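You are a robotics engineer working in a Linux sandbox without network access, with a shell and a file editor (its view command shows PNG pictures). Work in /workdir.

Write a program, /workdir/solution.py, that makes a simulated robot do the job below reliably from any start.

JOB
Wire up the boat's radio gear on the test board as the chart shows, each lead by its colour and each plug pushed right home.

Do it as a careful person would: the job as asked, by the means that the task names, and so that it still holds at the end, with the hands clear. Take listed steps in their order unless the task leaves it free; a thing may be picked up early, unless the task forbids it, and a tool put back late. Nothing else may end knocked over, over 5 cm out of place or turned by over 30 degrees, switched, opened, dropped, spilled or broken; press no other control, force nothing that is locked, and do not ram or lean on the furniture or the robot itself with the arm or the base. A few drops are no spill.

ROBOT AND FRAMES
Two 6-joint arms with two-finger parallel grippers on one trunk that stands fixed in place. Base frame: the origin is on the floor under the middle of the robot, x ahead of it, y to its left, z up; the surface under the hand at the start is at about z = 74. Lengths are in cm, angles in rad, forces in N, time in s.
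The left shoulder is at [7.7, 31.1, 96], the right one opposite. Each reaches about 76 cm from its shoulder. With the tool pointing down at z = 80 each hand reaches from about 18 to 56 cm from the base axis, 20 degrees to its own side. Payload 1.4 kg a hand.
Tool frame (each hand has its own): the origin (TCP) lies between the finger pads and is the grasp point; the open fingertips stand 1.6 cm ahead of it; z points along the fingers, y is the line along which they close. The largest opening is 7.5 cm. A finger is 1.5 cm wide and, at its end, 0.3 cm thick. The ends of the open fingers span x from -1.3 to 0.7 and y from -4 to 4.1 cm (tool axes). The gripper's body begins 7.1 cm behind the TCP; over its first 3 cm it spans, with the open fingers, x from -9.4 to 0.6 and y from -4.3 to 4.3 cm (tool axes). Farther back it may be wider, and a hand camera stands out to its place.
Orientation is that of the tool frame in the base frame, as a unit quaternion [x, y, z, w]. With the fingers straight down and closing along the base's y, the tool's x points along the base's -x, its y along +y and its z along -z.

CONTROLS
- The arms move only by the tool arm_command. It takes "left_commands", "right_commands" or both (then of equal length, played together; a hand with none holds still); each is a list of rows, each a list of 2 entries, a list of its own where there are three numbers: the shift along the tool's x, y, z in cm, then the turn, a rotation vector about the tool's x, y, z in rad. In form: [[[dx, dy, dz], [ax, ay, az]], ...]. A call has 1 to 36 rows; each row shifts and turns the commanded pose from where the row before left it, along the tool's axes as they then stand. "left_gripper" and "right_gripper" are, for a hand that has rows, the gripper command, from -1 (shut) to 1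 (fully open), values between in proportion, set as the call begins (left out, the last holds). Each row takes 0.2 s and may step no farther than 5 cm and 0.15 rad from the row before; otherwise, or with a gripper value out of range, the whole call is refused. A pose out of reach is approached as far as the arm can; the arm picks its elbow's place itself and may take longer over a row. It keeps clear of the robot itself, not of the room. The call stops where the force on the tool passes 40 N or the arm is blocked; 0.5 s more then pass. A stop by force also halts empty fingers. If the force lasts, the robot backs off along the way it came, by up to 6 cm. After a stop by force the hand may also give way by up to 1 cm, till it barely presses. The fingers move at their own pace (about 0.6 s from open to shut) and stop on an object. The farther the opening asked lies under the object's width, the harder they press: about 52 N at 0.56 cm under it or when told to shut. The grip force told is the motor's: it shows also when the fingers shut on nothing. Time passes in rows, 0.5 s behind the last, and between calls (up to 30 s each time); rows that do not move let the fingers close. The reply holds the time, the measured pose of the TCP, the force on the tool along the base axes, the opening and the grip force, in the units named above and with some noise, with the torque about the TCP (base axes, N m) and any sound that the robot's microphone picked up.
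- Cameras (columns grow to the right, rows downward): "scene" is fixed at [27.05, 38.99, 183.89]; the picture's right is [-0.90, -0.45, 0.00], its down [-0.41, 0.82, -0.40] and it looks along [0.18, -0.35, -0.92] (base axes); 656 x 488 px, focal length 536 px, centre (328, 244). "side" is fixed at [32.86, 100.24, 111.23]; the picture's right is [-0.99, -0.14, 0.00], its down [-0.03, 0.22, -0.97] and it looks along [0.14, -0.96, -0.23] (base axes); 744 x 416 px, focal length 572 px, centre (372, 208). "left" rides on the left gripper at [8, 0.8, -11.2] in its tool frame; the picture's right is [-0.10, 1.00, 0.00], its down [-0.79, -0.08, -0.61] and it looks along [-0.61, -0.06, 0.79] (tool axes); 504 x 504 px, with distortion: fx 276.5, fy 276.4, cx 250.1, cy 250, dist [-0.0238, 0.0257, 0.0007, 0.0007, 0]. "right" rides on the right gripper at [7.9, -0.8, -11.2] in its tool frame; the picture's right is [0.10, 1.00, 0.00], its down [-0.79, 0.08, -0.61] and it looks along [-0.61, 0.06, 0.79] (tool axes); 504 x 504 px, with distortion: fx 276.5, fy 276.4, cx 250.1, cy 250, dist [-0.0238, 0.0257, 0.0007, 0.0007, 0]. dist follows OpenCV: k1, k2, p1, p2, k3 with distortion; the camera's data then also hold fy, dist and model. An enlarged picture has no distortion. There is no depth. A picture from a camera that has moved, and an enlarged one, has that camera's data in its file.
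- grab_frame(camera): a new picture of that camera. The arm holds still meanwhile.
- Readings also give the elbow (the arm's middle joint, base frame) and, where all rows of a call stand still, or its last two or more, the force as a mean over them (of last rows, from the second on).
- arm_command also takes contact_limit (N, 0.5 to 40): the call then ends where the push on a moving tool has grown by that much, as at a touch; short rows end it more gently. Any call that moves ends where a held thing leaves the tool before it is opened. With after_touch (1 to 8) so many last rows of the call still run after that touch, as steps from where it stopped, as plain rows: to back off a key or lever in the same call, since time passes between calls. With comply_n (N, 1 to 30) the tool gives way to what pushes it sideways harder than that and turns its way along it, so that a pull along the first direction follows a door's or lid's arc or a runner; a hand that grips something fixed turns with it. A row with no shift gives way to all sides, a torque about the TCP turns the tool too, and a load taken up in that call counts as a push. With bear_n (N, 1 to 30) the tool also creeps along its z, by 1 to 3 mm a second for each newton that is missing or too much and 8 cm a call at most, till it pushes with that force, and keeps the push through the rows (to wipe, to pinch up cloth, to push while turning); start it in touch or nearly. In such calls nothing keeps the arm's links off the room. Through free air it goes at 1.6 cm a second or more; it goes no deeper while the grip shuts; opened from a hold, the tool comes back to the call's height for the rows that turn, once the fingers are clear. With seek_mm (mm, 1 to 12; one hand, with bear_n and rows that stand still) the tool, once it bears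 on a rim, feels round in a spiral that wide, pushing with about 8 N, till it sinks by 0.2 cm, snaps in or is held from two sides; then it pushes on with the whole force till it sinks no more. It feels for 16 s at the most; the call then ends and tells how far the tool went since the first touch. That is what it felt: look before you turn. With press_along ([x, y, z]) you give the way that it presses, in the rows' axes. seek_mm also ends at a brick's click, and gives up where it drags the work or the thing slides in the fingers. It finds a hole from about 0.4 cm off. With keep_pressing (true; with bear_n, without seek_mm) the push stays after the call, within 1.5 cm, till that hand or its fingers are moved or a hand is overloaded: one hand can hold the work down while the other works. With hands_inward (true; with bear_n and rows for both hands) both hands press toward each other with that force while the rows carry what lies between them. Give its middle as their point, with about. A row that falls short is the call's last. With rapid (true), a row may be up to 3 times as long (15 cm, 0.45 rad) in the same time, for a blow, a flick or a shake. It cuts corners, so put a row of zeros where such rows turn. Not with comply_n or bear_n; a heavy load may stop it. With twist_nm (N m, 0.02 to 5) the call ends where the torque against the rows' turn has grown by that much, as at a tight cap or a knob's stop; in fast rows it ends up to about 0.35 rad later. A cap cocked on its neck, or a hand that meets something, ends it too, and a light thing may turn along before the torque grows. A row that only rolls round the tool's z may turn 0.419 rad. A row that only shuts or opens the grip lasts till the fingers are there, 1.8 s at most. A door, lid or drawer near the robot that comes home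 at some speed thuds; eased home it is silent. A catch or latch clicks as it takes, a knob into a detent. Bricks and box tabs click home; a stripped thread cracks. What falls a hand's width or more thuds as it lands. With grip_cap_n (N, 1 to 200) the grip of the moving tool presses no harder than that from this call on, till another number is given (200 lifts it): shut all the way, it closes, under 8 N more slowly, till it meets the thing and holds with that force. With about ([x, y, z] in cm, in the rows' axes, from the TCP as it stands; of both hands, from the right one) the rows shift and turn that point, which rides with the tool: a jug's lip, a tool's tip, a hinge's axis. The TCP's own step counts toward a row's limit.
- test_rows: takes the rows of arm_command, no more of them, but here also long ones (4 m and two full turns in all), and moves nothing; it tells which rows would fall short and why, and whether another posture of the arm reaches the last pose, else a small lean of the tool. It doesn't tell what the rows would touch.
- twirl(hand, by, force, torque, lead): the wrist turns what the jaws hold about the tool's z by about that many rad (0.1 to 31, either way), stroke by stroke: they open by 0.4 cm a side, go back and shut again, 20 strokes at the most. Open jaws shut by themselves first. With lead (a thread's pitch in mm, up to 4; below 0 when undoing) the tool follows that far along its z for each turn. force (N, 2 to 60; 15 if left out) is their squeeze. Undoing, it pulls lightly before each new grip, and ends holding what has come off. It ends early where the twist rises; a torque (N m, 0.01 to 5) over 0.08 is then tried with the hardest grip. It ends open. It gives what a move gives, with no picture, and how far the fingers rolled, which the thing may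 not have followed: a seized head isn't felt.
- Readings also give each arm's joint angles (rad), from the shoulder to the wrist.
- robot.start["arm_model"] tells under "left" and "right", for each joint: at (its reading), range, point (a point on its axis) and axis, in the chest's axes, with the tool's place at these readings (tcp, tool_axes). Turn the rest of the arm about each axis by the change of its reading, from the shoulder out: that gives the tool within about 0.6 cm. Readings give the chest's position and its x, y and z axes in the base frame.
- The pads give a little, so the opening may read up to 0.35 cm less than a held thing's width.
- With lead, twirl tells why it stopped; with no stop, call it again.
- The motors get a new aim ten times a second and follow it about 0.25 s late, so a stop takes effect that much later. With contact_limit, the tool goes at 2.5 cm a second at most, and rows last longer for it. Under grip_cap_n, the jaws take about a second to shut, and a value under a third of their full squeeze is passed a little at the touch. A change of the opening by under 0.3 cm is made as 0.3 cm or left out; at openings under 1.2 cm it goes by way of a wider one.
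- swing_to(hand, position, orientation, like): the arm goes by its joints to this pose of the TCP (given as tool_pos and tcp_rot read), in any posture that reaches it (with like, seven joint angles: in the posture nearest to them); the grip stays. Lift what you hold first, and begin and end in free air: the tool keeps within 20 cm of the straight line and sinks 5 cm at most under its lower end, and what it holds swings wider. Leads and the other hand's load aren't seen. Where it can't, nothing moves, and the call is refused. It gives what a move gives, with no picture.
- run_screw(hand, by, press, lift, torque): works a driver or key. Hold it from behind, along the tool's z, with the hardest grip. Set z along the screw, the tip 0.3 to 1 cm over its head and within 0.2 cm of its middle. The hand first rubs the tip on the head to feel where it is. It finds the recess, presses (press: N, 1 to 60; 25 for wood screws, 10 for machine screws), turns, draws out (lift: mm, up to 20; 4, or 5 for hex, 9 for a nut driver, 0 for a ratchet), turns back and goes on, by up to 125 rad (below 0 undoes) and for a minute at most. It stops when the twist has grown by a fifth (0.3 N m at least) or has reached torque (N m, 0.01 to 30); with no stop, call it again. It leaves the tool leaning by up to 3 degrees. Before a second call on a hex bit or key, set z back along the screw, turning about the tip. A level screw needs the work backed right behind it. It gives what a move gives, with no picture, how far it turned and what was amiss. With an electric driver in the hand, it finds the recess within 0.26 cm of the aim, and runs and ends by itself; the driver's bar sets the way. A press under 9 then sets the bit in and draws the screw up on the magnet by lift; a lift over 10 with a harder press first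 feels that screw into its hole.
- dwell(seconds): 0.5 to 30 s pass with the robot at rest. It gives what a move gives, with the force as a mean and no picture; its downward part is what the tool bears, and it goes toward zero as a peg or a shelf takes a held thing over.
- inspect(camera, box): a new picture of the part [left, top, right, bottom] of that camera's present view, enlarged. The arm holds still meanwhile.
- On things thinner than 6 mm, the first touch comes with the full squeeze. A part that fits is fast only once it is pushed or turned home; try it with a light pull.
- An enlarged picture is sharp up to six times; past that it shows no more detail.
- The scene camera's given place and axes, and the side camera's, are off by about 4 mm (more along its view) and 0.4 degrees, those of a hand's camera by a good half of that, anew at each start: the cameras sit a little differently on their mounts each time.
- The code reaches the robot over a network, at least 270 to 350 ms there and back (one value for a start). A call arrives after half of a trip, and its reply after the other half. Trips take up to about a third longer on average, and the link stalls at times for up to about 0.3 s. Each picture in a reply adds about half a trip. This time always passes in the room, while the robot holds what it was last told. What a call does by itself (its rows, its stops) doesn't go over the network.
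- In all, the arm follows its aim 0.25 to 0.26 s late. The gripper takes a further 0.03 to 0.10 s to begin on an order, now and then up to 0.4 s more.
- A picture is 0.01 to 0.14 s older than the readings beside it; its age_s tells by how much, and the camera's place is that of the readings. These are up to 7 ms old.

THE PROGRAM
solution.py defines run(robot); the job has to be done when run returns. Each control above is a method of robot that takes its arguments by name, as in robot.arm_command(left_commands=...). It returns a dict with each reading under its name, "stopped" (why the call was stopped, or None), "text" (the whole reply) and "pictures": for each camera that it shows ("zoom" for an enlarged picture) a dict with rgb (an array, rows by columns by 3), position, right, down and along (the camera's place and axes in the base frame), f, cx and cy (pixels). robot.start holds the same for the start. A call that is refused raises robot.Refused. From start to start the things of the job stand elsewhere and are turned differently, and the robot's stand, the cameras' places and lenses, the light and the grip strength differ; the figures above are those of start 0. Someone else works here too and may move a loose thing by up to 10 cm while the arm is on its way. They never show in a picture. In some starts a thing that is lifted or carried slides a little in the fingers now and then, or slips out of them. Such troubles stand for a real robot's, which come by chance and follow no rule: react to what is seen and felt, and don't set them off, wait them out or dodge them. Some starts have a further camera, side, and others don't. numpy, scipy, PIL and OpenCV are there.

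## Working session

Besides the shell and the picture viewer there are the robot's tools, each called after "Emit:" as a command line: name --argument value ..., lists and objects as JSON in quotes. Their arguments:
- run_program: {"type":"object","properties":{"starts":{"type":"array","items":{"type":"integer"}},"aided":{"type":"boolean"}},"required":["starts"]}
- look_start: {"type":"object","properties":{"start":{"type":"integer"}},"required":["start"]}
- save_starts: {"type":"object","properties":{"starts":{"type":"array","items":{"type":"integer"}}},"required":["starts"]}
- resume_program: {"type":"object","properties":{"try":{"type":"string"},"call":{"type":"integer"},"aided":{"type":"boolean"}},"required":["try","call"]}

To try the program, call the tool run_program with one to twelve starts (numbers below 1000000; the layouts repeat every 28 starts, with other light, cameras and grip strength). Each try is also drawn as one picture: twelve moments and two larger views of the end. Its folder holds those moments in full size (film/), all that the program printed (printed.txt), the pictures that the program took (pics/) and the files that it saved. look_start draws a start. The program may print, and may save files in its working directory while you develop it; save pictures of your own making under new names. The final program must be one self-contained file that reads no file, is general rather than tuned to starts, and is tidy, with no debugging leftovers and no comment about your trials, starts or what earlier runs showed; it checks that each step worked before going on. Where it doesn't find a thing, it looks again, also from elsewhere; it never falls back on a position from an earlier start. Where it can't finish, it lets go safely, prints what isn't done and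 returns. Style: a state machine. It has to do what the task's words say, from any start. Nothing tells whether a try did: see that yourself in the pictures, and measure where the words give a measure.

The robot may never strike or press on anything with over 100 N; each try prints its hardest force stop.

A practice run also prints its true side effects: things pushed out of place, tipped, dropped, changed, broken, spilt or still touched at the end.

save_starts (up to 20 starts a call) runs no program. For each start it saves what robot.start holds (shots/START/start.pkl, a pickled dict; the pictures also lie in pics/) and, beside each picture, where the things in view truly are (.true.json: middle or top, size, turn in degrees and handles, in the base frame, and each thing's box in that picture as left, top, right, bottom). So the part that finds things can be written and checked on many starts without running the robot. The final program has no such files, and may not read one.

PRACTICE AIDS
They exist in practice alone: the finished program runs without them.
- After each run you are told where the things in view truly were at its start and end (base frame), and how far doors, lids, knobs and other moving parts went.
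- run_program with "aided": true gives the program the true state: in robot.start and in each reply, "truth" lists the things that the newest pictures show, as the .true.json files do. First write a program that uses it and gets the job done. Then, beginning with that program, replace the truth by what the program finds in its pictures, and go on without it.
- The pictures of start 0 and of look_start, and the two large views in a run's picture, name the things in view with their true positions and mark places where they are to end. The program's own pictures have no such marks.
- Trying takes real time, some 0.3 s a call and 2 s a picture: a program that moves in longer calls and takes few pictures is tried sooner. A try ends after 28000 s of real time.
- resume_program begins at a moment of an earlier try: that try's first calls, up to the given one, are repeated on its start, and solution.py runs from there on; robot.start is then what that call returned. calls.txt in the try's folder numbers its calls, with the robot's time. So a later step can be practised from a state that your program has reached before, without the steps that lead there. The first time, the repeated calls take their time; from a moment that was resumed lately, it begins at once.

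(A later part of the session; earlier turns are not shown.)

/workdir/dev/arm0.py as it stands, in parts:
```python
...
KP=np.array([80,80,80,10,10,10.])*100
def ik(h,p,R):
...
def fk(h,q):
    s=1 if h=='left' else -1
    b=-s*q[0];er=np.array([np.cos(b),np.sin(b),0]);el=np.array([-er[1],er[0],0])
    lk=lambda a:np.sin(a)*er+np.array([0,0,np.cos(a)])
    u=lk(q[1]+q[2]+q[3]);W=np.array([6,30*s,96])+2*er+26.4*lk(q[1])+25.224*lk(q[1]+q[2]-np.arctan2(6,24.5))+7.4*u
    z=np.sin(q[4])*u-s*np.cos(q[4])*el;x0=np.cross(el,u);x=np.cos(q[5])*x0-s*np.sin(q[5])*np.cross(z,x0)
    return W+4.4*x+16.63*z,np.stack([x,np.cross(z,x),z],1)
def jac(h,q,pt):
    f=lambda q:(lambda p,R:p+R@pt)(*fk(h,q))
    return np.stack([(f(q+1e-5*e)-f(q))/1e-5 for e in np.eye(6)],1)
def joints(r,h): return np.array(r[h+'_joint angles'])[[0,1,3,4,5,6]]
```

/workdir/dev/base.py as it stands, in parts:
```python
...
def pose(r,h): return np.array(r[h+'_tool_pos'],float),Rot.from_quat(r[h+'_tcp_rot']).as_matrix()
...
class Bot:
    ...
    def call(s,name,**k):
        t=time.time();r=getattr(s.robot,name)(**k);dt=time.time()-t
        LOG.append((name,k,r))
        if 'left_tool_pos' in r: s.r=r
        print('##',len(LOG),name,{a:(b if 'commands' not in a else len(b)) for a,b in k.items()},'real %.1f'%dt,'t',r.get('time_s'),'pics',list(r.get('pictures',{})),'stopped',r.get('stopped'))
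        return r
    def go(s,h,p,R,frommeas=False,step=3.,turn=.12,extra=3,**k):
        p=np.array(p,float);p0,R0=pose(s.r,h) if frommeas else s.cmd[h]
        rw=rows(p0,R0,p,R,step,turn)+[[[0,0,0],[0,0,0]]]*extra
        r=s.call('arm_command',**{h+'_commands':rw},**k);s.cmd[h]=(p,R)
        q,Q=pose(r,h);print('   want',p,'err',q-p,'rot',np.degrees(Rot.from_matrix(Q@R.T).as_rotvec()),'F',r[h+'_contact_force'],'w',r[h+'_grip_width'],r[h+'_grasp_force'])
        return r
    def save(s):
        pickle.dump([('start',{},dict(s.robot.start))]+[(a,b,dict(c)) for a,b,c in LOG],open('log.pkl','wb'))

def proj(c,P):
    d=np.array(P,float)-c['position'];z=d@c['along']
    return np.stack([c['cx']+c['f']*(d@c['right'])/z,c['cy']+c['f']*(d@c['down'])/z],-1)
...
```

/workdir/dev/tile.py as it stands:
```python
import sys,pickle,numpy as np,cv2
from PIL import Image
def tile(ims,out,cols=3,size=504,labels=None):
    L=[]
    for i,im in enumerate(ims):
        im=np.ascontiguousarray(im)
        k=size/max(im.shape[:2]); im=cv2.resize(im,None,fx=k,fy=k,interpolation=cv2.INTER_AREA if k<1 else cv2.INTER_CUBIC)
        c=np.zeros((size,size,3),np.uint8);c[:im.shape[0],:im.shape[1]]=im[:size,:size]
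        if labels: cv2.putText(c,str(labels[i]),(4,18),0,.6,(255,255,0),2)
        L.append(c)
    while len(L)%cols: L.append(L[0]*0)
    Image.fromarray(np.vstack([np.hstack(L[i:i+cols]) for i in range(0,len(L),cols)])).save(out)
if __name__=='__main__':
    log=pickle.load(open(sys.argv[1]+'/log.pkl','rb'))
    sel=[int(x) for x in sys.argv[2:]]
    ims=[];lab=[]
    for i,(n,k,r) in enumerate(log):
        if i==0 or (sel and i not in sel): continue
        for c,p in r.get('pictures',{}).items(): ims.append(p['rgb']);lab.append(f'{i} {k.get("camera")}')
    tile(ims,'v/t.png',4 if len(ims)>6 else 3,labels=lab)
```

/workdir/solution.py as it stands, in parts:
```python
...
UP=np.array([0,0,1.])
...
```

View /workdir/v/t.png

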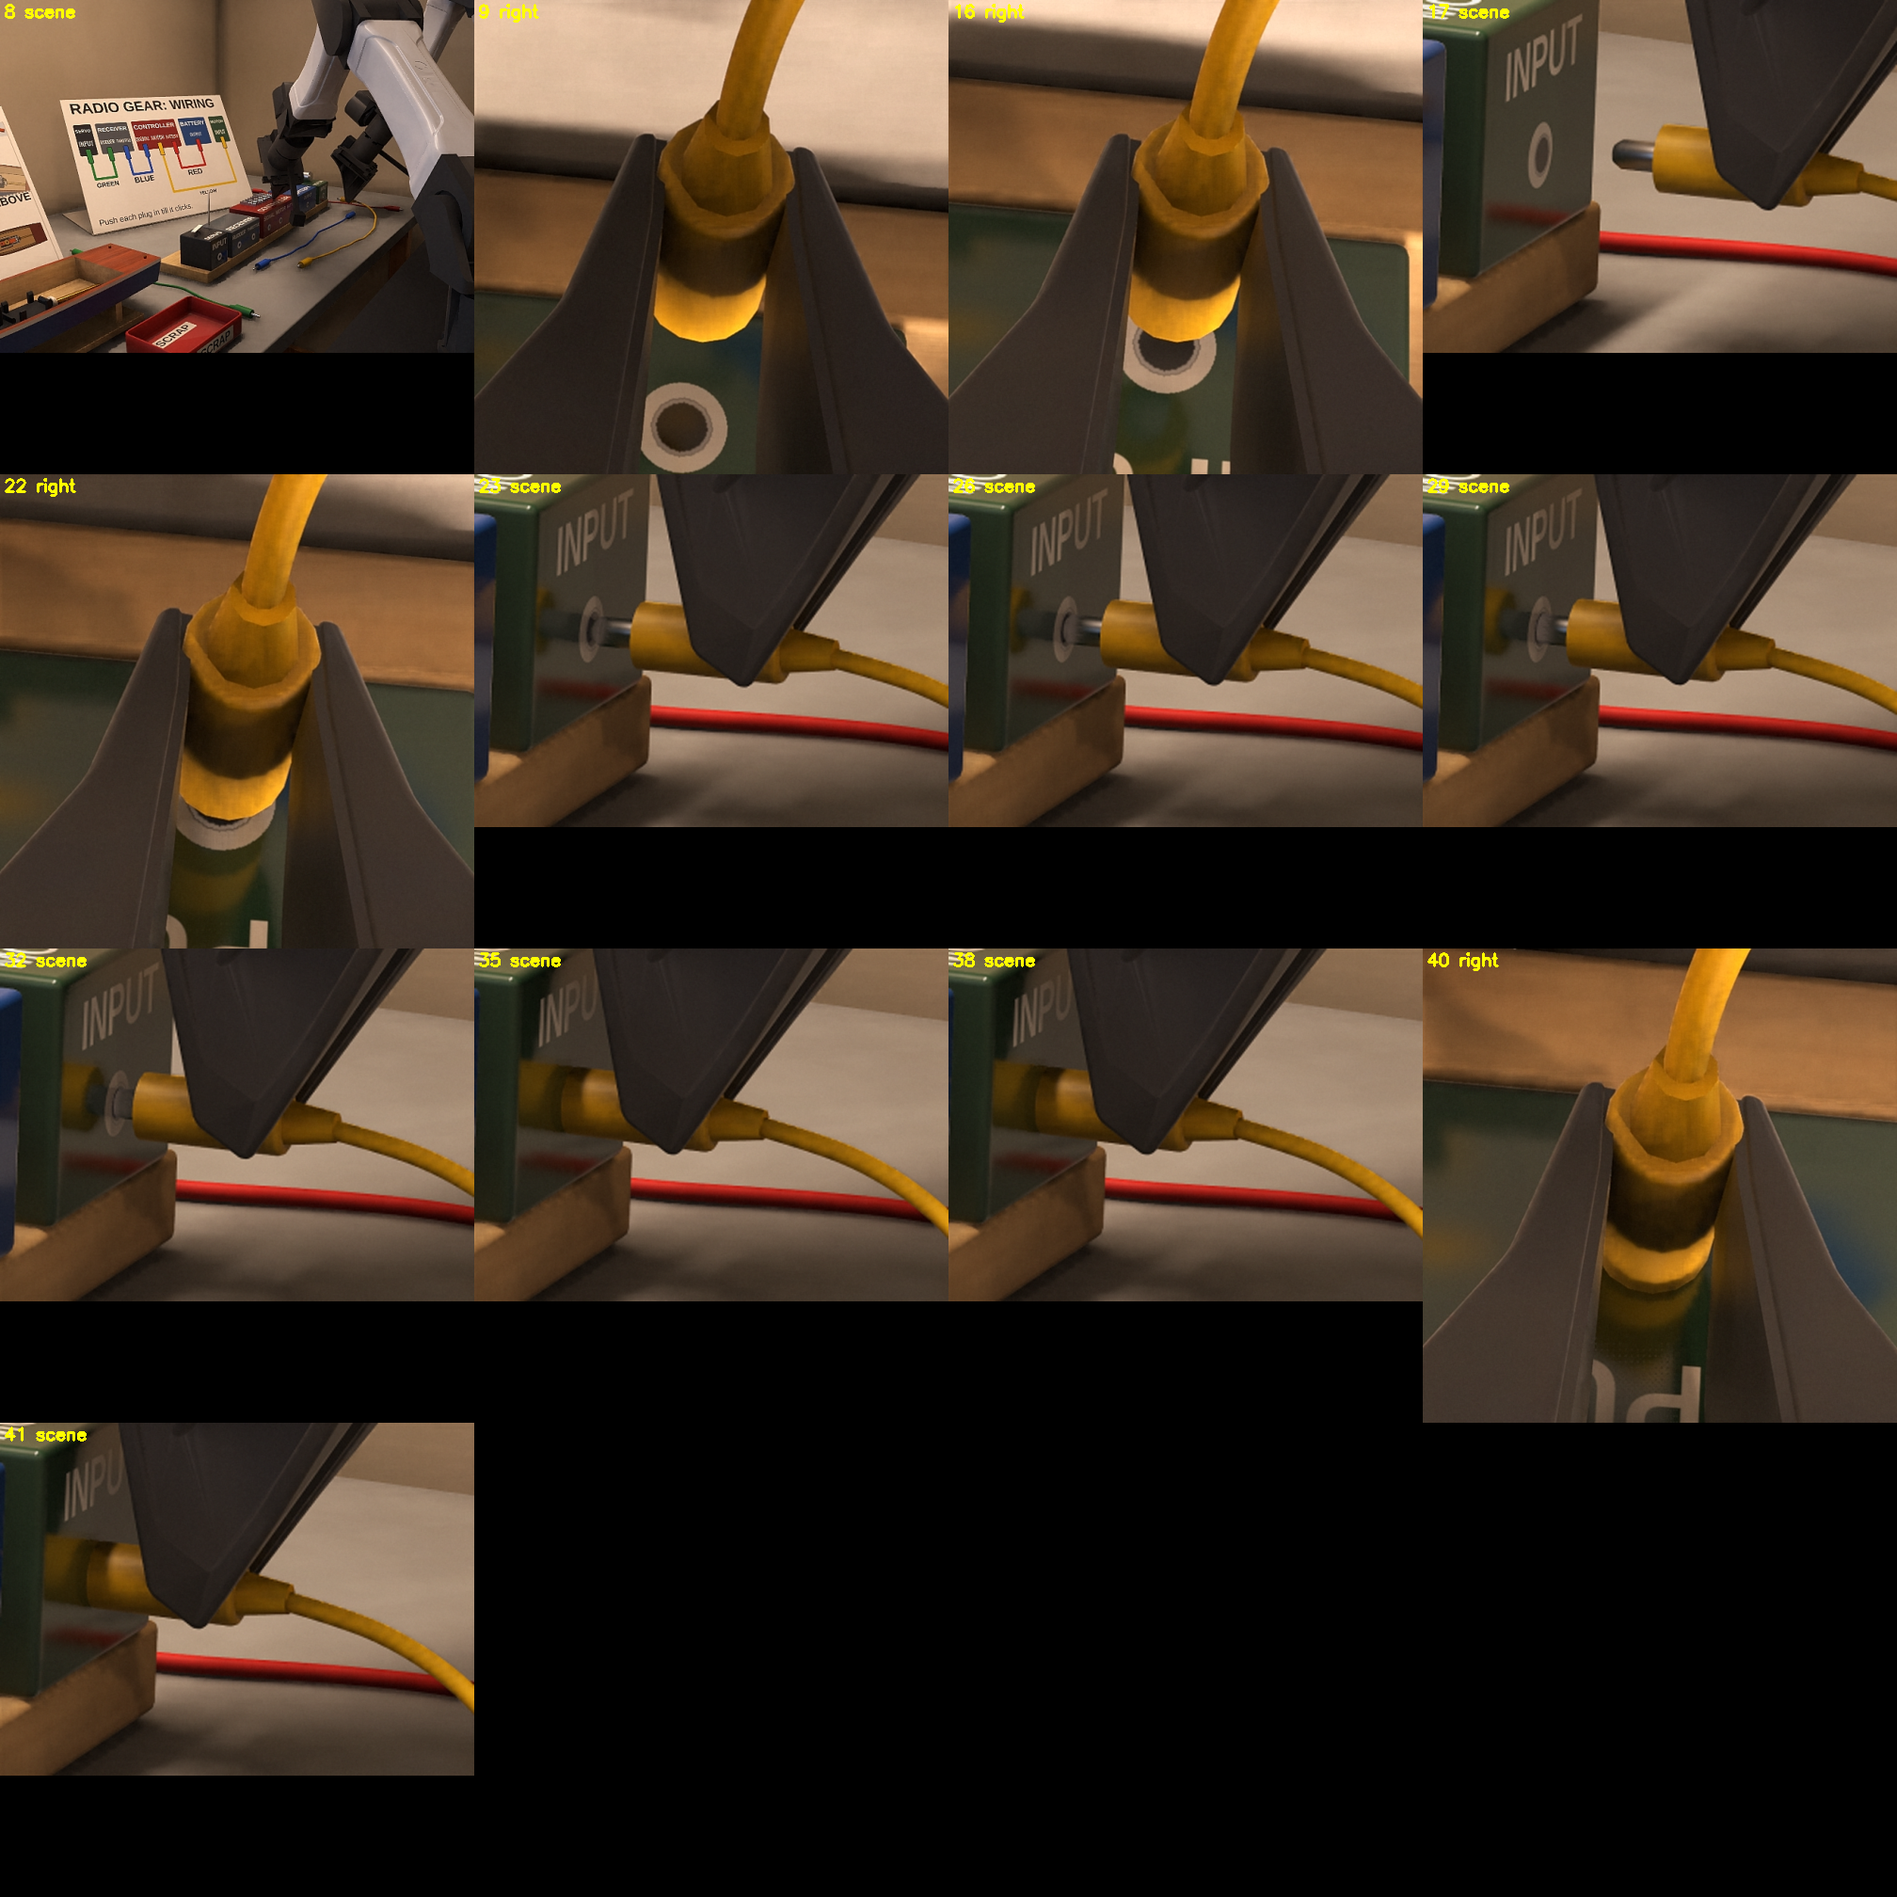

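```bash
cd /workdir
python - <<'EOF'
import pickle,numpy as np
log=pickle.load(open('runs/012_start23/log.pkl','rb'))
for i in (5,6,7,31,33,34,36):
    n,k,r=log[i]
    print(i,n,r.get('stopped'),r['time_s'],[ (a,np.round(np.sum([x[0] for x in b],0),2),np.round(np.sum([x[1] for x in b],0),3),len(b)) for a,b in k.items() if 'commands' in a])
print(log[34][2]['text']);print(log[5][2]['text']);print(log[34][2].keys())
EOF
tail -50 runs/012_start23/calls.txt | cut -c1-200 | tail -12
```

```text
5 arm_command stopped in row 10 (left hand): the arm was blocked (hand on something outside); the commanded pose is now the measured one 58.5 [('left_commands', array([8.99, 0.07, 0.78]), array([-0.002,  0.252,  0.004]), 10)]
6 arm_command stopped in row 9 (left hand): the arm was blocked (hand on something outside); the commanded pose is now the measured one 61.6 [('left_commands', array([8.6 , 0.06, 1.19]), array([-0.002,  0.252,  0.004]), 9)]
7 arm_command None 64.3 [('left_commands', array([8.15, 0.05, 1.54]), array([-0.002,  0.252,  0.003]), 9)]
31 arm_command None 99.3 [('right_commands', array([-1.66, -0.14,  0.25]), array([ 0.003, -0.054, -0.011]), 7)]
33 arm_command None 102.2 [('right_commands', array([-1.7 , -0.13,  0.31]), array([ 0.003, -0.054, -0.011]), 7)]
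34 arm_command stopped in row 7 (right hand): the arm was blocked; the commanded pose is now the measured one 104.9 [('right_commands', array([-1.66, -0.14,  0.28]), array([ 0.003, -0.054, -0.012]), 7)]
36 arm_command None 107.8 [('right_commands', array([-1.73, -0.13,  0.4 ]), array([ 0.002, -0.054, -0.012]), 7)]
time_s: 104.9
left_tool_pos: [50.87, -15.62, 82.02]
left_tcp_rot: [0.337, 0.818, -0.176, 0.431]
left_contact_force: [1.1, -0.4, 2.0]
left_mean force: [-1.27, 1.14, 7.77]
left_ft_torque: [0.07, 0.0, 0.01]
left_grip_width: 0.0
left_grasp_force: 34.6
left_joint angles: [0.798, 0.991, 0.0, 1.279, -0.098, 1.587, 0.007]
left_elbow: [22.79, 12.82, 110.4]
right_tool_pos: [47.24, -37.73, 78.76]
right_tcp_rot: [-0.036, 0.96, 0.011, 0.278]
right_contact_force: [-1.1, 1.1, 1.8]
right_mean force: [-13.46, -0.2, -2.1]
right_ft_torque: [-0.03, -0.1, 0.0]
right_grip_width: 1.08
right_grasp_force: 50.3
right_joint angles: [-0.222, 0.513, 0.0, 2.063, 0.023, 1.414, -0.253]
right_elbow: [20.61, -33.3, 118.99]
right joints allow a turn about the tool's z of: [2.443, -1.745]
chest position: [-0.01, 0.01, 95.99]
chest axes: [[1.0, 0.0001, 0.0001], [-0.0001, 1.0, -0.0001], [-0.0001, 0.0001, 1.0]]
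heard: snap
stops so far: 3
stopped in row 7 (right hand): the arm was blocked; the commanded pose is now the measured one
time_s: 58.5
left_tool_pos: [50.2, -15.11, 81.96]
left_tcp_rot: [0.336, 0.814, -0.18, 0.438]
left_contact_force: [-0.1, 0.6, 1.4]
left_mean force: [-0.83, 0.94, 10.28]
left_ft_torque: [0.03, 0.03, 0.04]
left_grip_width: 0.0
left_grasp_force: 34.6
left_joint angles: [0.799, 0.956, 0.0, 1.365, -0.166, 1.585, 0.007]
left_elbow: [22.41, 13.1, 111.2]
right_tool_pos: [42.39, -38.26, 78.24]
right_tcp_rot: [-0.036, 0.954, 0.01, 0.299]
right_contact_force: [-0.7, -0.1, 0.6]
right_mean force: [-0.17, 0.5, 1.36]
right_ft_torque: [-0.03, -0.03, -0.01]
right_grip_width: 1.07
right_grasp_force: 50.4
right_joint angles: [-0.276, 0.391, 0.0, 2.323, -0.15, 1.375, -0.293]
right_elbow: [17.6, -33.31, 120.39]
left joints allow a turn about the tool's z of: [2.094, -2.094]
chest position: [-0.0, 0.0, 95.99]
chest axes: [[1.0, 0.0, 0.0], [0.0, 1.0, 0.0], [0.0, 0.0, 1.0]]
stops so far: 1
stopped in row 10 (left hand): the arm was blocked (hand on something outside); the commanded pose is now the measured one
dict_keys(['stopped', 'text', 'time_s', 'left_tool_pos', 'left_tcp_rot', 'left_contact_force', 'left_mean force', 'left_ft_torque', 'left_grip_width', 'left_grasp_force', 'left_joint angles', 'left_elbow', 'right_tool_pos', 'right_tcp_rot', 'right_contact_force', 'right_mean force', 'right_ft_torque', 'right_grip_width', 'right_grasp_force', 'right_joint angles', 'right_elbow', "right joints allow a turn about the tool's z of", 'chest position', 'chest axes', 'heard', 'stops so far', 'stopped in row 7 (right hand)', 'truth', 'pictures'])
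55 97.1 s arm_command
56 99.3 s arm_command
57 99.7 s inspect
58 102.2 s arm_command
59 104.9 s arm_command
60 105.3 s inspect
61 107.8 s arm_command
62 110.0 s arm_command
63 110.4 s inspect
64 112.8 s arm_command
65 113.2 s inspect
66 113.8 s inspect
```

```bash
cd /workdir; sed -n 24,34p runs/012_start23/calls.txt; cat > dev/ins5.py <<'EOF'
import io,contextlib
def quiet(f,*a,**k):
    with contextlib.redirect_stdout(io.StringIO()): return f(*a,**k)
def run(robot):
    b=Bot(robot);D=np.radians;g='left';ft=np.array([0,0,1.6]);UP=np.array([0,0,1.]);Z=[[0,0,0],[0,0,0]]
    q=ik(g,*b.cmd[g]);c0=b.cmd[g]
    def rep(tag):
        r=b.r;print(tag,pose(r,g)[0]+pose(r,g)[1]@ft,r['left_contact_force'],r.get('left_mean force'),'qerr',ik(g,*b.cmd[g])-joints(r,g),'err',np.linalg.norm(b.cmd[g][0]-pose(r,g)[0]).round(1),r['stopped'])
    for extra in(2,0):
        q=ik(g,*b.cmd[g])
        for f in np.arange(3,31,3):
            r=quiet(b.go,g,*fk(g,q+jac(g,q,ft).T@(-UP*f)/KP),step=1.5,turn=.05,extra=extra);rep(f)
            if r['stopped']: b.cmd[g]=pose(r,g);break
        else: quiet(b.go,g,*fk(g,q))
    q=ik(g,*b.cmd[g]);J=jac(g,q,ft);u=J@(J.T@-UP/KP);u/=np.linalg.norm(u);print(u)
    for f in(10,20,20):
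        r=quiet(b.call,'arm_command',left_commands=[Z]*15,bear_n=f,press_along=list(map(float,pose(b.r,g)[1].T@u)),keep_pressing=True);rep(('bear',f));print(joints(r,g))
    b.go('right',b.cmd['right'][0]+[-1,0,0],b.cmd['right'][1]);rep('after')
    b.call('grab_frame',camera='scene')
    b.save()
EOF
cat dev/base.py dev/arm0.py dev/ins5.py > solution.py
```

```text
24 40.1 s arm_command
25 41.8 s arm_command
26 46.3 s arm_command
27 49.4 s arm_command
28 51.0 s arm_command
29 55.1 s arm_command
30 58.5 s arm_command
31 61.6 s arm_command
32 64.3 s arm_command
33 64.7 s grab_frame
34 65.2 s inspect
```

Emit:
resume_program --try "012_start23" --call 29

```text
start 23: the program ran to its end; ended at 79 s after 10 calls; force stops 0; side effects: rg yellow b is still touched; picture: runs/013_start23/film.png
truly, at the start (base frame, cm): green lead middle [54.6, 15.6, 74.2]; green plug middle [36.3, 16.3, 74.6], turned 88.0 degrees; green plug middle [72.9, 14.9, 74.6], turned -92.0 degrees; blue lead middle [42.2, -17.3, 74.2]; blue plug middle [43.0, 1.0, 74.6], turned -2.0 degrees; blue plug middle [41.4, -35.6, 74.6], turned 178.0 degrees; yellow lead middle [36.4, -20.2, 74.2]; yellow plug middle [38.0, 0.4, 74.6], turned -4.0 degrees; yellow plug middle [34.9, -40.7, 74.6], turned 176.0 degrees; red lead middle [52.9, -44.6, 74.2]; red plug middle [34.9, -46.5, 74.6], turned 96.0 degrees; red plug middle [70.9, -42.9, 74.6], turned -84.0 degrees; radio test board middle [52.9, -14.7, 80.2], turned -86.0 degrees; scrap tray middle [38.5, 26.0, 75.4], turned -90.0 degrees
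truly, at the end (base frame, cm): green lead middle [54.6, 15.6, 74.2]; green plug middle [36.3, 16.3, 74.6], turned 88.0 degrees; green plug middle [72.9, 14.9, 74.6], turned -92.0 degrees; blue lead middle [42.2, -17.3, 74.2]; blue plug middle [43.0, 1.0, 74.6], turned -2.0 degrees; blue plug middle [41.4, -35.6, 74.6], turned 178.0 degrees; yellow lead middle [34.7, -23.8, 74.6]; yellow plug middle [36.3, -3.8, 74.6], turned 0.0 degrees; yellow plug middle [42.4, -37.8, 76.5], turned -85.0 degrees; red lead middle [52.9, -44.6, 74.2]; red plug middle [34.9, -46.5, 74.6], turned 96.0 degrees; red plug middle [70.9, -42.9, 74.6], turned -84.0 degrees; radio test board middle [52.9, -14.7, 80.2], turned -86.0 degrees; wiring chart middle [81.7, -16.6, 87.3], turned -108.0 degrees; scrap tray middle [38.5, 26.0, 75.4], turned -90.0 degrees
3 [ 50.913 -16.015  80.887] [0.2, -0.1, 5.2] [-0.44, 0.44, 5.0] qerr [-0.001  0.021  0.014  0.061  0.004  0.004] err 3.3 None
6 [ 51.185 -16.121  81.085] [0.0, 0.2, 1.3] [-0.33, 0.69, 7.7] qerr [ 0.001  0.042  0.031  0.133 -0.     0.002] err 7.0 stopped in row 5 (left hand): the arm was blocked (hand on something outside); the commanded pose is now the measured one
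3 [ 51.173 -16.058  80.97 ] [0.4, -0.5, 2.8] None qerr [0.001 0.022 0.017 0.052 0.    0.002] err 3.4 None
6 [ 51.08  -16.046  80.885] [0.0, 0.1, 6.9] None qerr [-0.     0.045  0.031  0.107 -0.002  0.002] err 6.7 None
9 [ 51.215 -16.111  81.095] [0.3, -0.7, 0.7] None qerr [ 0.001  0.071  0.048  0.168 -0.002 -0.   ] err 10.3 stopped in row 3 (left hand): the arm was blocked (hand on something outside); the commanded pose is now the measured one
[-0.349  0.356 -0.867]
('bear', 10) [ 51.378 -16.291  80.901] [2.0, -2.2, 4.7] [1.69, -2.01, 3.1] qerr [-0.001  0.003 -0.158  0.302 -0.002 -0.   ] err 0.4 None
[ 0.799  0.956  1.517 -0.463  1.585  0.007]
('bear', 20) [ 50.258 -15.078  80.956] [-0.2, -0.6, 0.5] [2.03, -1.72, 8.11] qerr [ 0.     0.006 -0.379  0.698 -0.004 -0.002] err 1.7 stopped in row 15 (left hand): the arm was blocked (hand on something outside); the commanded pose is now the measured one
[ 0.798  0.953  1.738 -0.859  1.587  0.009]
('bear', 20) [ 49.504 -14.267  81.601] [-7.8, 8.7, 22.7] [-2.75, 3.55, 12.33] qerr [-0.001 -0.015 -0.486  0.951 -0.004 -0.   ] err 2.8 None
[ 0.799  0.974  1.845 -1.112  1.587  0.007]
## 9 arm_command {'right_commands': 4} real 1.7 t 78.2 pics [] stopped None
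   want [ 41.38 -38.31  78.26] err [-0.26  0.31 -0.7 ] rot [ 0.443  1.685 -0.082] F [1.8, -1.5, -1.8] w 1.07 50.1
after [ 49.407 -14.14   81.851] [-9.6, 10.5, 26.9] [-9.11, 10.3, 26.72] qerr [ 0.    -0.017 -0.5    0.986 -0.004 -0.   ] err 2.9 None
## 10 grab_frame {'camera': 'scene'} real 0.8 t None pics ['scene'] stopped None
```

```bash
cd /workdir; cat runs/013_start23/printed.txt | cut -c1-260|head -60
```

```text
3 [ 50.913 -16.015  80.887] [0.2, -0.1, 5.2] [-0.44, 0.44, 5.0] qerr [-0.001  0.021  0.014  0.061  0.004  0.004] err 3.3 None
6 [ 51.185 -16.121  81.085] [0.0, 0.2, 1.3] [-0.33, 0.69, 7.7] qerr [ 0.001  0.042  0.031  0.133 -0.     0.002] err 7.0 stopped in row 5 (left hand): the arm was blocked (hand on something outside); the commanded pose is now the measured one
3 [ 51.173 -16.058  80.97 ] [0.4, -0.5, 2.8] None qerr [0.001 0.022 0.017 0.052 0.    0.002] err 3.4 None
6 [ 51.08  -16.046  80.885] [0.0, 0.1, 6.9] None qerr [-0.     0.045  0.031  0.107 -0.002  0.002] err 6.7 None
9 [ 51.215 -16.111  81.095] [0.3, -0.7, 0.7] None qerr [ 0.001  0.071  0.048  0.168 -0.002 -0.   ] err 10.3 stopped in row 3 (left hand): the arm was blocked (hand on something outside); the commanded pose is now the measured one
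[-0.349  0.356 -0.867]
('bear', 10) [ 51.378 -16.291  80.901] [2.0, -2.2, 4.7] [1.69, -2.01, 3.1] qerr [-0.001  0.003 -0.158  0.302 -0.002 -0.   ] err 0.4 None
[ 0.799  0.956  1.517 -0.463  1.585  0.007]
('bear', 20) [ 50.258 -15.078  80.956] [-0.2, -0.6, 0.5] [2.03, -1.72, 8.11] qerr [ 0.     0.006 -0.379  0.698 -0.004 -0.002] err 1.7 stopped in row 15 (left hand): the arm was blocked (hand on something outside); the commanded pose is now the measured one
[ 0.798  0.953  1.738 -0.859  1.587  0.009]
('bear', 20) [ 49.504 -14.267  81.601] [-7.8, 8.7, 22.7] [-2.75, 3.55, 12.33] qerr [-0.001 -0.015 -0.486  0.951 -0.004 -0.   ] err 2.8 None
[ 0.799  0.974  1.845 -1.112  1.587  0.007]
## 9 arm_command {'right_commands': 4} real 1.7 t 78.2 pics [] stopped None
   want [ 41.38 -38.31  78.26] err [-0.26  0.31 -0.7 ] rot [ 0.443  1.685 -0.082] F [1.8, -1.5, -1.8] w 1.07 50.1
after [ 49.407 -14.14   81.851] [-9.6, 10.5, 26.9] [-9.11, 10.3, 26.72] qerr [ 0.    -0.017 -0.5    0.986 -0.004 -0.   ] err 2.9 None
## 10 grab_frame {'camera': 'scene'} real 0.8 t None pics ['scene'] stopped None
```

```bash
cd /workdir
python - <<'EOF'
import pickle,sys,numpy as np
sys.path.insert(0,'dev')
from tile import tile
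ims=[];lab=[]
for s in range(28):
    d=pickle.load(open(f'shots/{s}/start.pkl','rb'))
    ims.append(d['pictures']['right' if s%2 else 'left']['rgb']);lab.append(s)
tile(ims,'v/t.png',7,280,lab)
EOF
```

```text
(no output)
```

View /workdir/v/t.png

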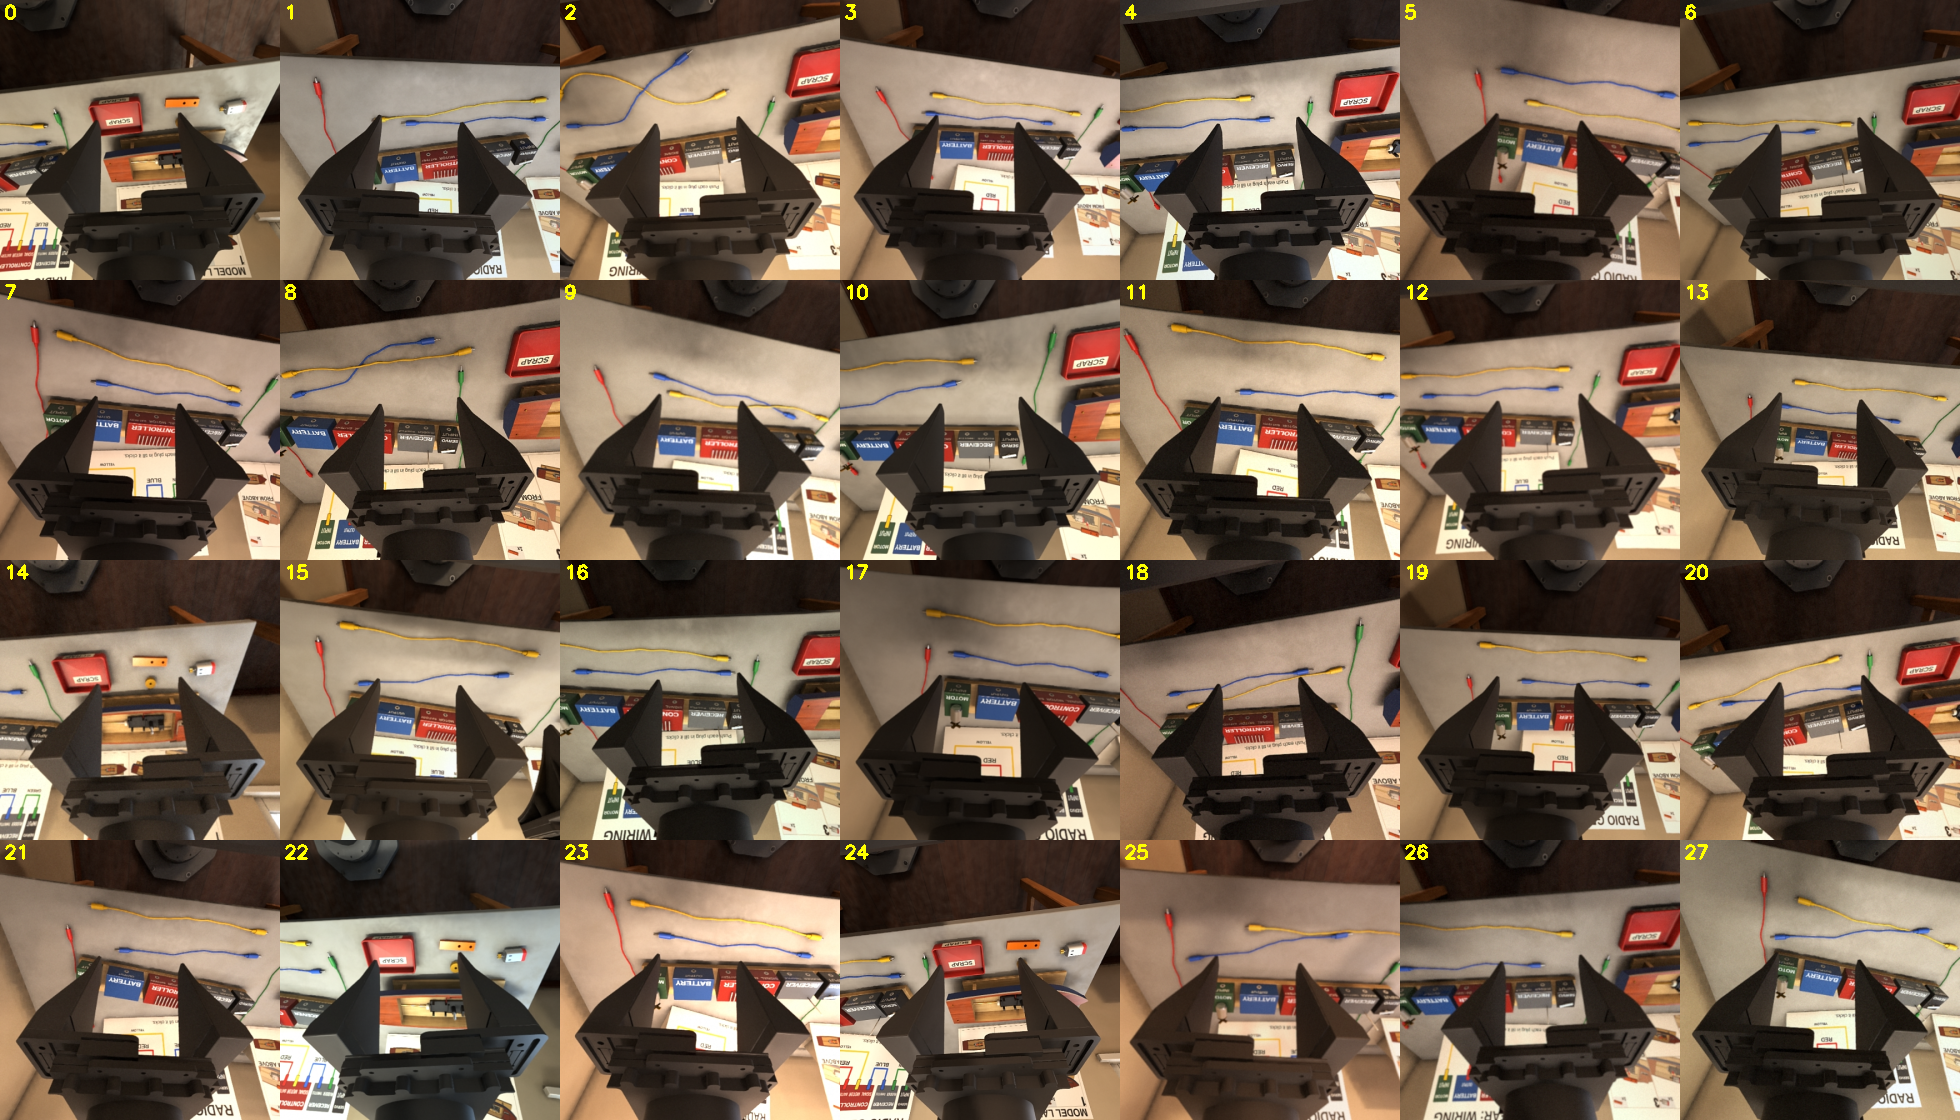

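```bash
cd /workdir; python - <<'EOF'
import json,glob,numpy as np
np.set_printoptions(precision=1,suppress=True,linewidth=220)
for s in range(28):
    T={}
    for f in glob.glob(f'shots/{s}/pics/*.true.json'):
        j=json.load(open(f)); j=j if isinstance(j,list) else j.get('things',j)
        for t in j: T[(t['name'],tuple(t['centre']))]=t
    b=[t for t in T.values() if t['name']=='radio test board'][0];a=np.radians(b['yaw']+90)
    M=np.array([[np.cos(a),np.sin(a)],[-np.sin(a),np.cos(a)]]);o=np.array(b['centre'][:2])-5*M[0]
    out=f'{s:2d} o={o} yaw={b["yaw"]+90:3.0f} '
    for c in('blue','yellow','green','red'):
        P=sorted([(M@(np.array(t['centre'][:2])-o)).round(0).tolist()+[(t['yaw']+90-np.degrees(a)+180)%360-180] for t in T.values() if t['name']==c+' plug'],key=lambda p:-p[1] if c in('blue','yellow') else p[0])
        out+=c[0]+':'+' '.join('(%d,%d,%d)'%tuple(p) for p in P)+' '
    for t in T.values():
        if t['name'] in('scrap tray',) or 'boat' in t['name'] or 'hull' in t['name']: out+=f' {t["name"][:5]}{M@(np.array(t["centre"][:2])-o)}'
        if s==0 and 'plug' not in t['name']: print(t)
    print(out)
EOF
```

```text
{'name': 'green lead', 'centre': [55.2, 24.0, 74.2], 'corners': [[39.3, 25.5, 74.6], [39.3, 25.5, 74.6], [71.1, 22.4, 74.6], [71.1, 22.4, 74.6]], 'top_z': 74.6, 'box': [109, 225, 124, 271]}
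{'name': 'blue lead', 'centre': [44.8, -0.6, 74.2], 'corners': [[45.0, 15.4, 74.6], [45.0, 15.4, 74.6], [44.6, -16.6, 74.6], [44.6, -16.6, 74.6]], 'top_z': 74.6, 'box': [-4, 257, 61, 261]}
{'name': 'yellow lead', 'centre': [37.0, -0.7, 74.2], 'corners': [[38.9, 17.8, 74.6], [35.3, -19.1, 74.6], [35.3, -19.1, 74.6], [38.9, 17.8, 74.6]], 'top_z': 74.6, 'box': [-4, 222, 54, 228]}
{'name': 'red lead', 'centre': [55.1, -35.0, 74.2], 'corners': [[39.4, -31.9, 74.6], [39.4, -31.9, 74.6], [70.8, -38.3, 74.6], [70.8, -38.3, 74.6]], 'top_z': 74.6}
{'name': 'scrap tray', 'centre': [38.5, 41.0, 75.4], 'size': [12.0, 9.0, 2.8], 'yaw': -90.0, 'tilt': 0, 'foot_top_z': [74.0, 76.8], 'box': [159, 174, 257, 245]}
{'name': 'motor clamp', 'centre': [36.8, 57.0, 74.5], 'size': [8.0, 2.0, 1.0], 'yaw': -95.0, 'tilt': 0, 'foot_top_z': [74.0, 75.0], 'box': [296, 174, 359, 194]}
{'name': 'thumb nut', 'centre': [42.3, 57.0, 74.8], 'size': [2.7, 2.7, 1.6], 'yaw': 0.0, 'tilt': 0, 'foot_top_z': [74.0, 75.6], 'box': [315, 213, 320, 228]}
{'name': 'radio test board', 'centre': [55.9, -2.4, 80.3], 'size': [53.0, 10.1, 12.5], 'yaw': -83.0, 'tilt': 0, 'foot_top_z': [74.0, 86.6], 'box': [-5, 266, 123, 349]}
 0 o=[50.9 -3. ] yaw=  7 b:(-3,21,82) (-8,-15,-98) y:(-9,24,77) (-18,-16,-103) g:(-10,30,168) (25,22,-13) r:(-17,-27,161) (17,-38,-19)  scrap[-7.  45.2]Traceback (most recent call last):
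  File "<stdin>", line 8, in <module>
IndexError: list index out of range
```

```bash
cd /workdir; python - <<'EOF'
import pickle,numpy as np,cv2,sys
sys.path.insert(0,'dev')
from base import *
from tile import tile
log=pickle.load(open('runs/004_start0/log.pkl','rb'))
ims=[]
for i in (24,27,29):
    n,k,r=log[i];c=list(r['pictures'].values())[0]
    j=i
    while 'left_tool_pos' not in log[j][2]: j-=1
    p,R=pose(log[j][2],'left');w=log[j][2]['left_grip_width'];print(i,w,R.round(2).tolist(),c['rgb'].shape)
    im=cv2.resize(np.clip(255*(c['rgb']/255.)**.6,0,255).astype('u1'),None,fx=3,fy=3,interpolation=cv2.INTER_CUBIC)
    for z in range(-20,3,2):
        for t in range(-10,13,2):
            P=[t,0,z] if i==24 else [-2,t,z]
            u=proj(c,p+R@np.array(P,float))*3
            cv2.circle(im,(int(u[0]),int(u[1])),4 if t==0 or z==0 else 2,(255,0,0) if t==0 or z==0 else (255,255,0),-1)
    u=(proj(c,p)*3).astype(int);ims.append(im[max(0,u[1]-620):u[1]+80,max(0,u[0]-350):u[0]+350])
tile(ims,'v/t.png',3,660)
EOF
```

```text
24 1.16 [[-1.0, -0.01, 0.01], [-0.01, 1.0, 0.01], [-0.01, 0.01, -1.0]] (416, 744, 3)
27 1.16 [[-0.02, 1.0, -0.0], [1.0, 0.02, 0.01], [0.01, 0.0, -1.0]] (416, 744, 3)
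29 2.96 [[-0.02, 1.0, -0.0], [1.0, 0.02, 0.01], [0.01, 0.0, -1.0]] (416, 744, 3)
```

View /workdir/v/t.png

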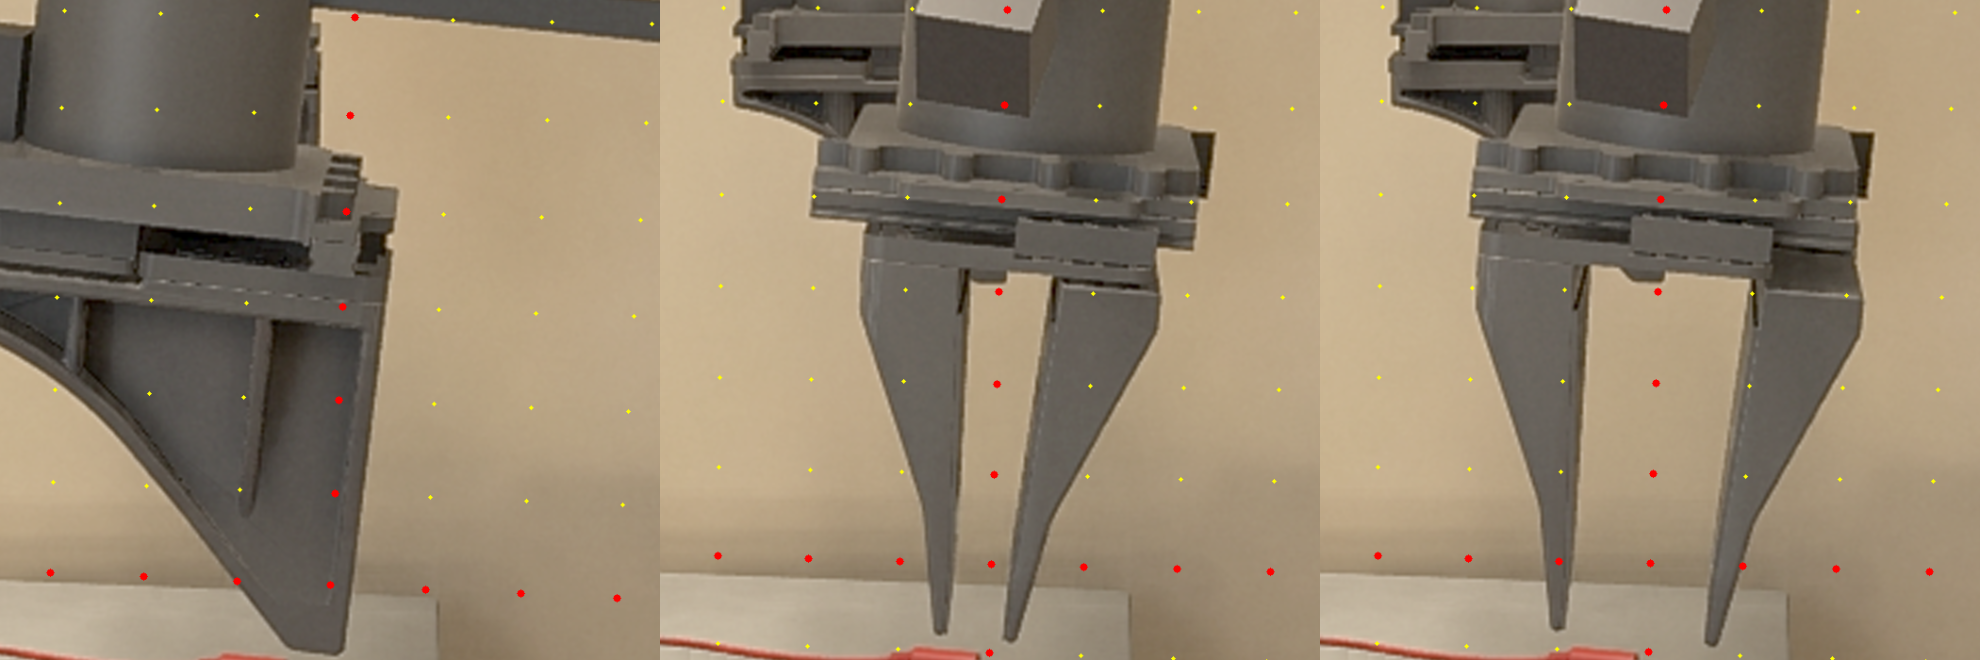

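```bash
cd /workdir
cat > dev/layouts.py <<'EOF'
import json,glob,numpy as np
def things(s):
    T={}
    for f in glob.glob(f'/workdir/shots/{s}/pics/*.true.json'):
        j=json.load(open(f)); j=j if isinstance(j,list) else j.get('things',j)
        for t in j: T[(t['name'],tuple(t['centre']))]=t
    return list(T.values())
if __name__=='__main__':
  np.set_printoptions(precision=1,suppress=True,linewidth=220)
  for s in range(28):
    T=things(s)
    b=[t for t in T if t['name']=='radio test board']
    if not b: print(s,'no board');continue
    b=b[0];a=np.radians(b['yaw']+90)
    M=np.array([[np.cos(a),np.sin(a)],[-np.sin(a),np.cos(a)]]);o=np.array(b['centre'][:2])-5*M[0]
    out=f'{s:2d} o={o} yaw={b["yaw"]+90:3.0f} '
    for c in('blue','yellow','green','red'):
        P=sorted([(M@(np.array(t['centre'][:2])-o)).tolist()+[(t['yaw']+90-np.degrees(a)+180)%360-180] for t in T if t['name']==c+' plug'],key=lambda p:-p[1] if c in('blue','yellow') else p[0])
        out+=c[0]+':'+''.join('(%.1f,%.0f,%.0f)'%tuple(p) for p in P)+' '
    for t in T:
        if t['name'] in('scrap tray',) or 'boat' in t['name'] or 'hull' in t['name']: out+=f' {t["name"][:5]}{M@(np.array(t["centre"][:2])-o)}'
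    print(out)
EOF
python dev/layouts.py
```

```text
 0 o=[50.9 -3. ] yaw=  7 b:(-3.3,21,82)(-8.2,-15,-98) y:(-9.0,24,77)(-17.9,-16,-103) g:(-10.3,30,168)(25.4,22,-13) r:(-16.9,-27,161)(17.4,-38,-19)  scrap[-7.  45.2]
1 no board
 2 o=[ 48.1 -15.9] yaw=  2 b:(-21.2,14,115)(-10.8,-19,-99) y:(-11.8,21,107)(-18.8,-16,-55) g:(-6.4,33,171)(29.8,28,-9) r:(-13.1,-38,-172)(22.6,-33,8)  scrap[-13.1  42.4]
3 no board
 4 o=[ 47.4 -10.3] yaw=  1 b:(-9.2,19,87)(-11.1,-17,-93) y:(-15.3,15,88)(-16.9,-26,-92) g:(-11.4,30,178)(25.2,29,-2) r:(-12.0,-25,177)(24.0,-27,-3)  scrap[-13.2  41.5]
 5 o=[50.4 -4.6] yaw= -3 b:(-14.7,13,93)(-13.0,-24,-87) y:(-6.6,24,90)(-6.7,-17,-90) g:(-18.7,27,-176)(17.9,30,4) r:(-9.9,-30,-171)(25.7,-24,9)  scrap[-19.   39.7]
 6 o=[ 52.2 -15. ] yaw=  9 b:(-7.0,13,81)(-12.7,-24,-99) y:(-6.6,22,73)(-18.7,-17,-107) g:(-5.6,29,176)(30.8,27,-4) r:(-22.7,-33,-178)  scrap[-7.1 42.6]
7 no board
 8 o=[47. -6.] yaw=-10 b:(-20.9,16,102)(-5.7,-17,-69) y:(-19.4,23,109)(-11.2,-17,-72) g:(-14.0,24,-167)(21.6,32,13) r:(-6.2,-33,-168)(29.2,-26,12)  scrap[-20.6  39.1]
9 no board
10 o=[48.6 -5.7] yaw= -7 b:(-13.2,9,103)(-5.1,-27,-77) y:(-18.4,13,93)(-16.6,-28,-87) g:(-22.8,30,-180)(13.8,30,0) r:(-15.0,-36,-172)(20.7,-31,8)  scrap[-20.1  39.5] launc[-8.4 55.1]
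11 o=[45.8 -5.9] yaw= -3 b:(-9.0,25,96)(-5.2,-12,-84) y:(-17.6,16,90)(-17.2,-25,-90) g:(-18.1,31,-178)(18.5,32,2) r:(-13.3,-35,-168)(22.1,-28,12)  scrap[-14.5  41.2]
12 o=[45.5 -7.4] yaw= -8 b:(-10.1,19,97)(-5.9,-17,-83) y:(-15.8,21,96)(-11.8,-20,-84) g:(-13.3,30,178)(23.3,29,-2) r:(-8.5,-32,-180)(27.6,-32,0)  scrap[-18.   41.3]
13 no board
14 no board
15 o=[48.5  2.4] yaw= -6 b:(-14.0,12,106)(-3.9,-23,-74) y:(-20.4,15,93)(-18.0,-26,-87) g:(-21.8,33,-177)(14.8,35,3) r:(-12.1,-32,179)(24.0,-33,-1)  scrap[-19.5  41.8]
16 o=[48.5 -1.1] yaw= -6 b:(-7.8,19,93)(-5.7,-18,-87) y:(-11.6,17,89)(-12.3,-24,-91) g:(-10.5,26,-173)(25.8,30,7) r:(-8.0,-31,-167)(27.0,-22,14)  scrap[-14.4  40.8]
17 o=[46.9 -3.7] yaw= -4 b:(-5.6,13,88)(-6.6,-23,-92) y:(-14.7,13,90)(-14.5,-29,-90) g:(-14.9,29,175)(21.6,26,-5) r:(-5.9,-30,172)(29.9,-35,-8)  scrap[-16.1  38.6]
18 o=[48.5 -1.3] yaw= -2 b:(-11.9,17,96)(-8.3,-20,-84) y:(-11.4,24,101)(-3.3,-16,-79) g:(-20.2,27,-172)(16.1,33,8) r:(-15.4,-36,-173)(20.4,-31,7)  scrap[-16.5  41.8]
19 o=[49.4 -4.1] yaw=  0 b:(-6.2,21,89)(-6.7,-16,-91) y:(-14.5,16,87)(-16.7,-25,-93) g:(-6.6,32,179) r:(-6.1,-31,177)  scrap[-10.9  40.1]
20 o=[ 49.9 -14.8] yaw=  7 b:(-3.5,25,83)(-8.0,-11,-97) y:(-13.0,21,95)(-9.7,-20,-85) g:(-10.7,29,178)(25.8,28,-2) r:(-10.9,-35,-177)(25.2,-33,3)  scrap[-6.4 41.9]
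21 o=[45.2 -7.1] yaw= -7 b:(-11.3,21,101)(-4.4,-15,-79) y:(-17.7,18,95)(-14.1,-23,-85) g:(-19.5,31,-174)(16.9,35,6) r:(-5.8,-29,-167)(29.4,-21,13)  scrap[-16.9  41.3]
22 no board
23 o=[ 47.9 -15. ] yaw=  4 b:(-3.8,16,84)(-7.9,-20,-96) y:(-8.8,16,82)(-14.8,-25,-98) g:(-9.4,32,174)(27.0,28,-6) r:(-15.2,-30,-178)(21.0,-29,2)  scrap[-6.5 41.6]
24 no board
25 o=[49.4  0.8] yaw= -1 b:(-14.4,6,103)(-6.2,-30,-77) y:(-14.9,26,90)(-14.9,-15,-90) g:(-6.6,24,-179)(30.0,25,1) r:(-15.7,-33,173)(20.2,-38,-7)  scrap[-16.6  39.9]
26 o=[ 46.  -11.5] yaw= -1 b:(-4.4,16,89)(-5.2,-21,-91) y:(-12.8,23,83)(-17.7,-18,-97) g:(-4.1,35,174) r:(-16.0,-31,173)(19.9,-36,-7)  scrap[-13.2  42.3]
27 o=[48.8 -5. ] yaw= -6 b:(-14.5,10,109)(-3.9,-26,-73) y:(-12.5,20,88)(-13.6,-21,-92) g:(-19.7,25,-171)(16.4,30,9) r:(-14.7,-30,-178)(21.5,-28,2)  scrap[-19.5  39.2]
```

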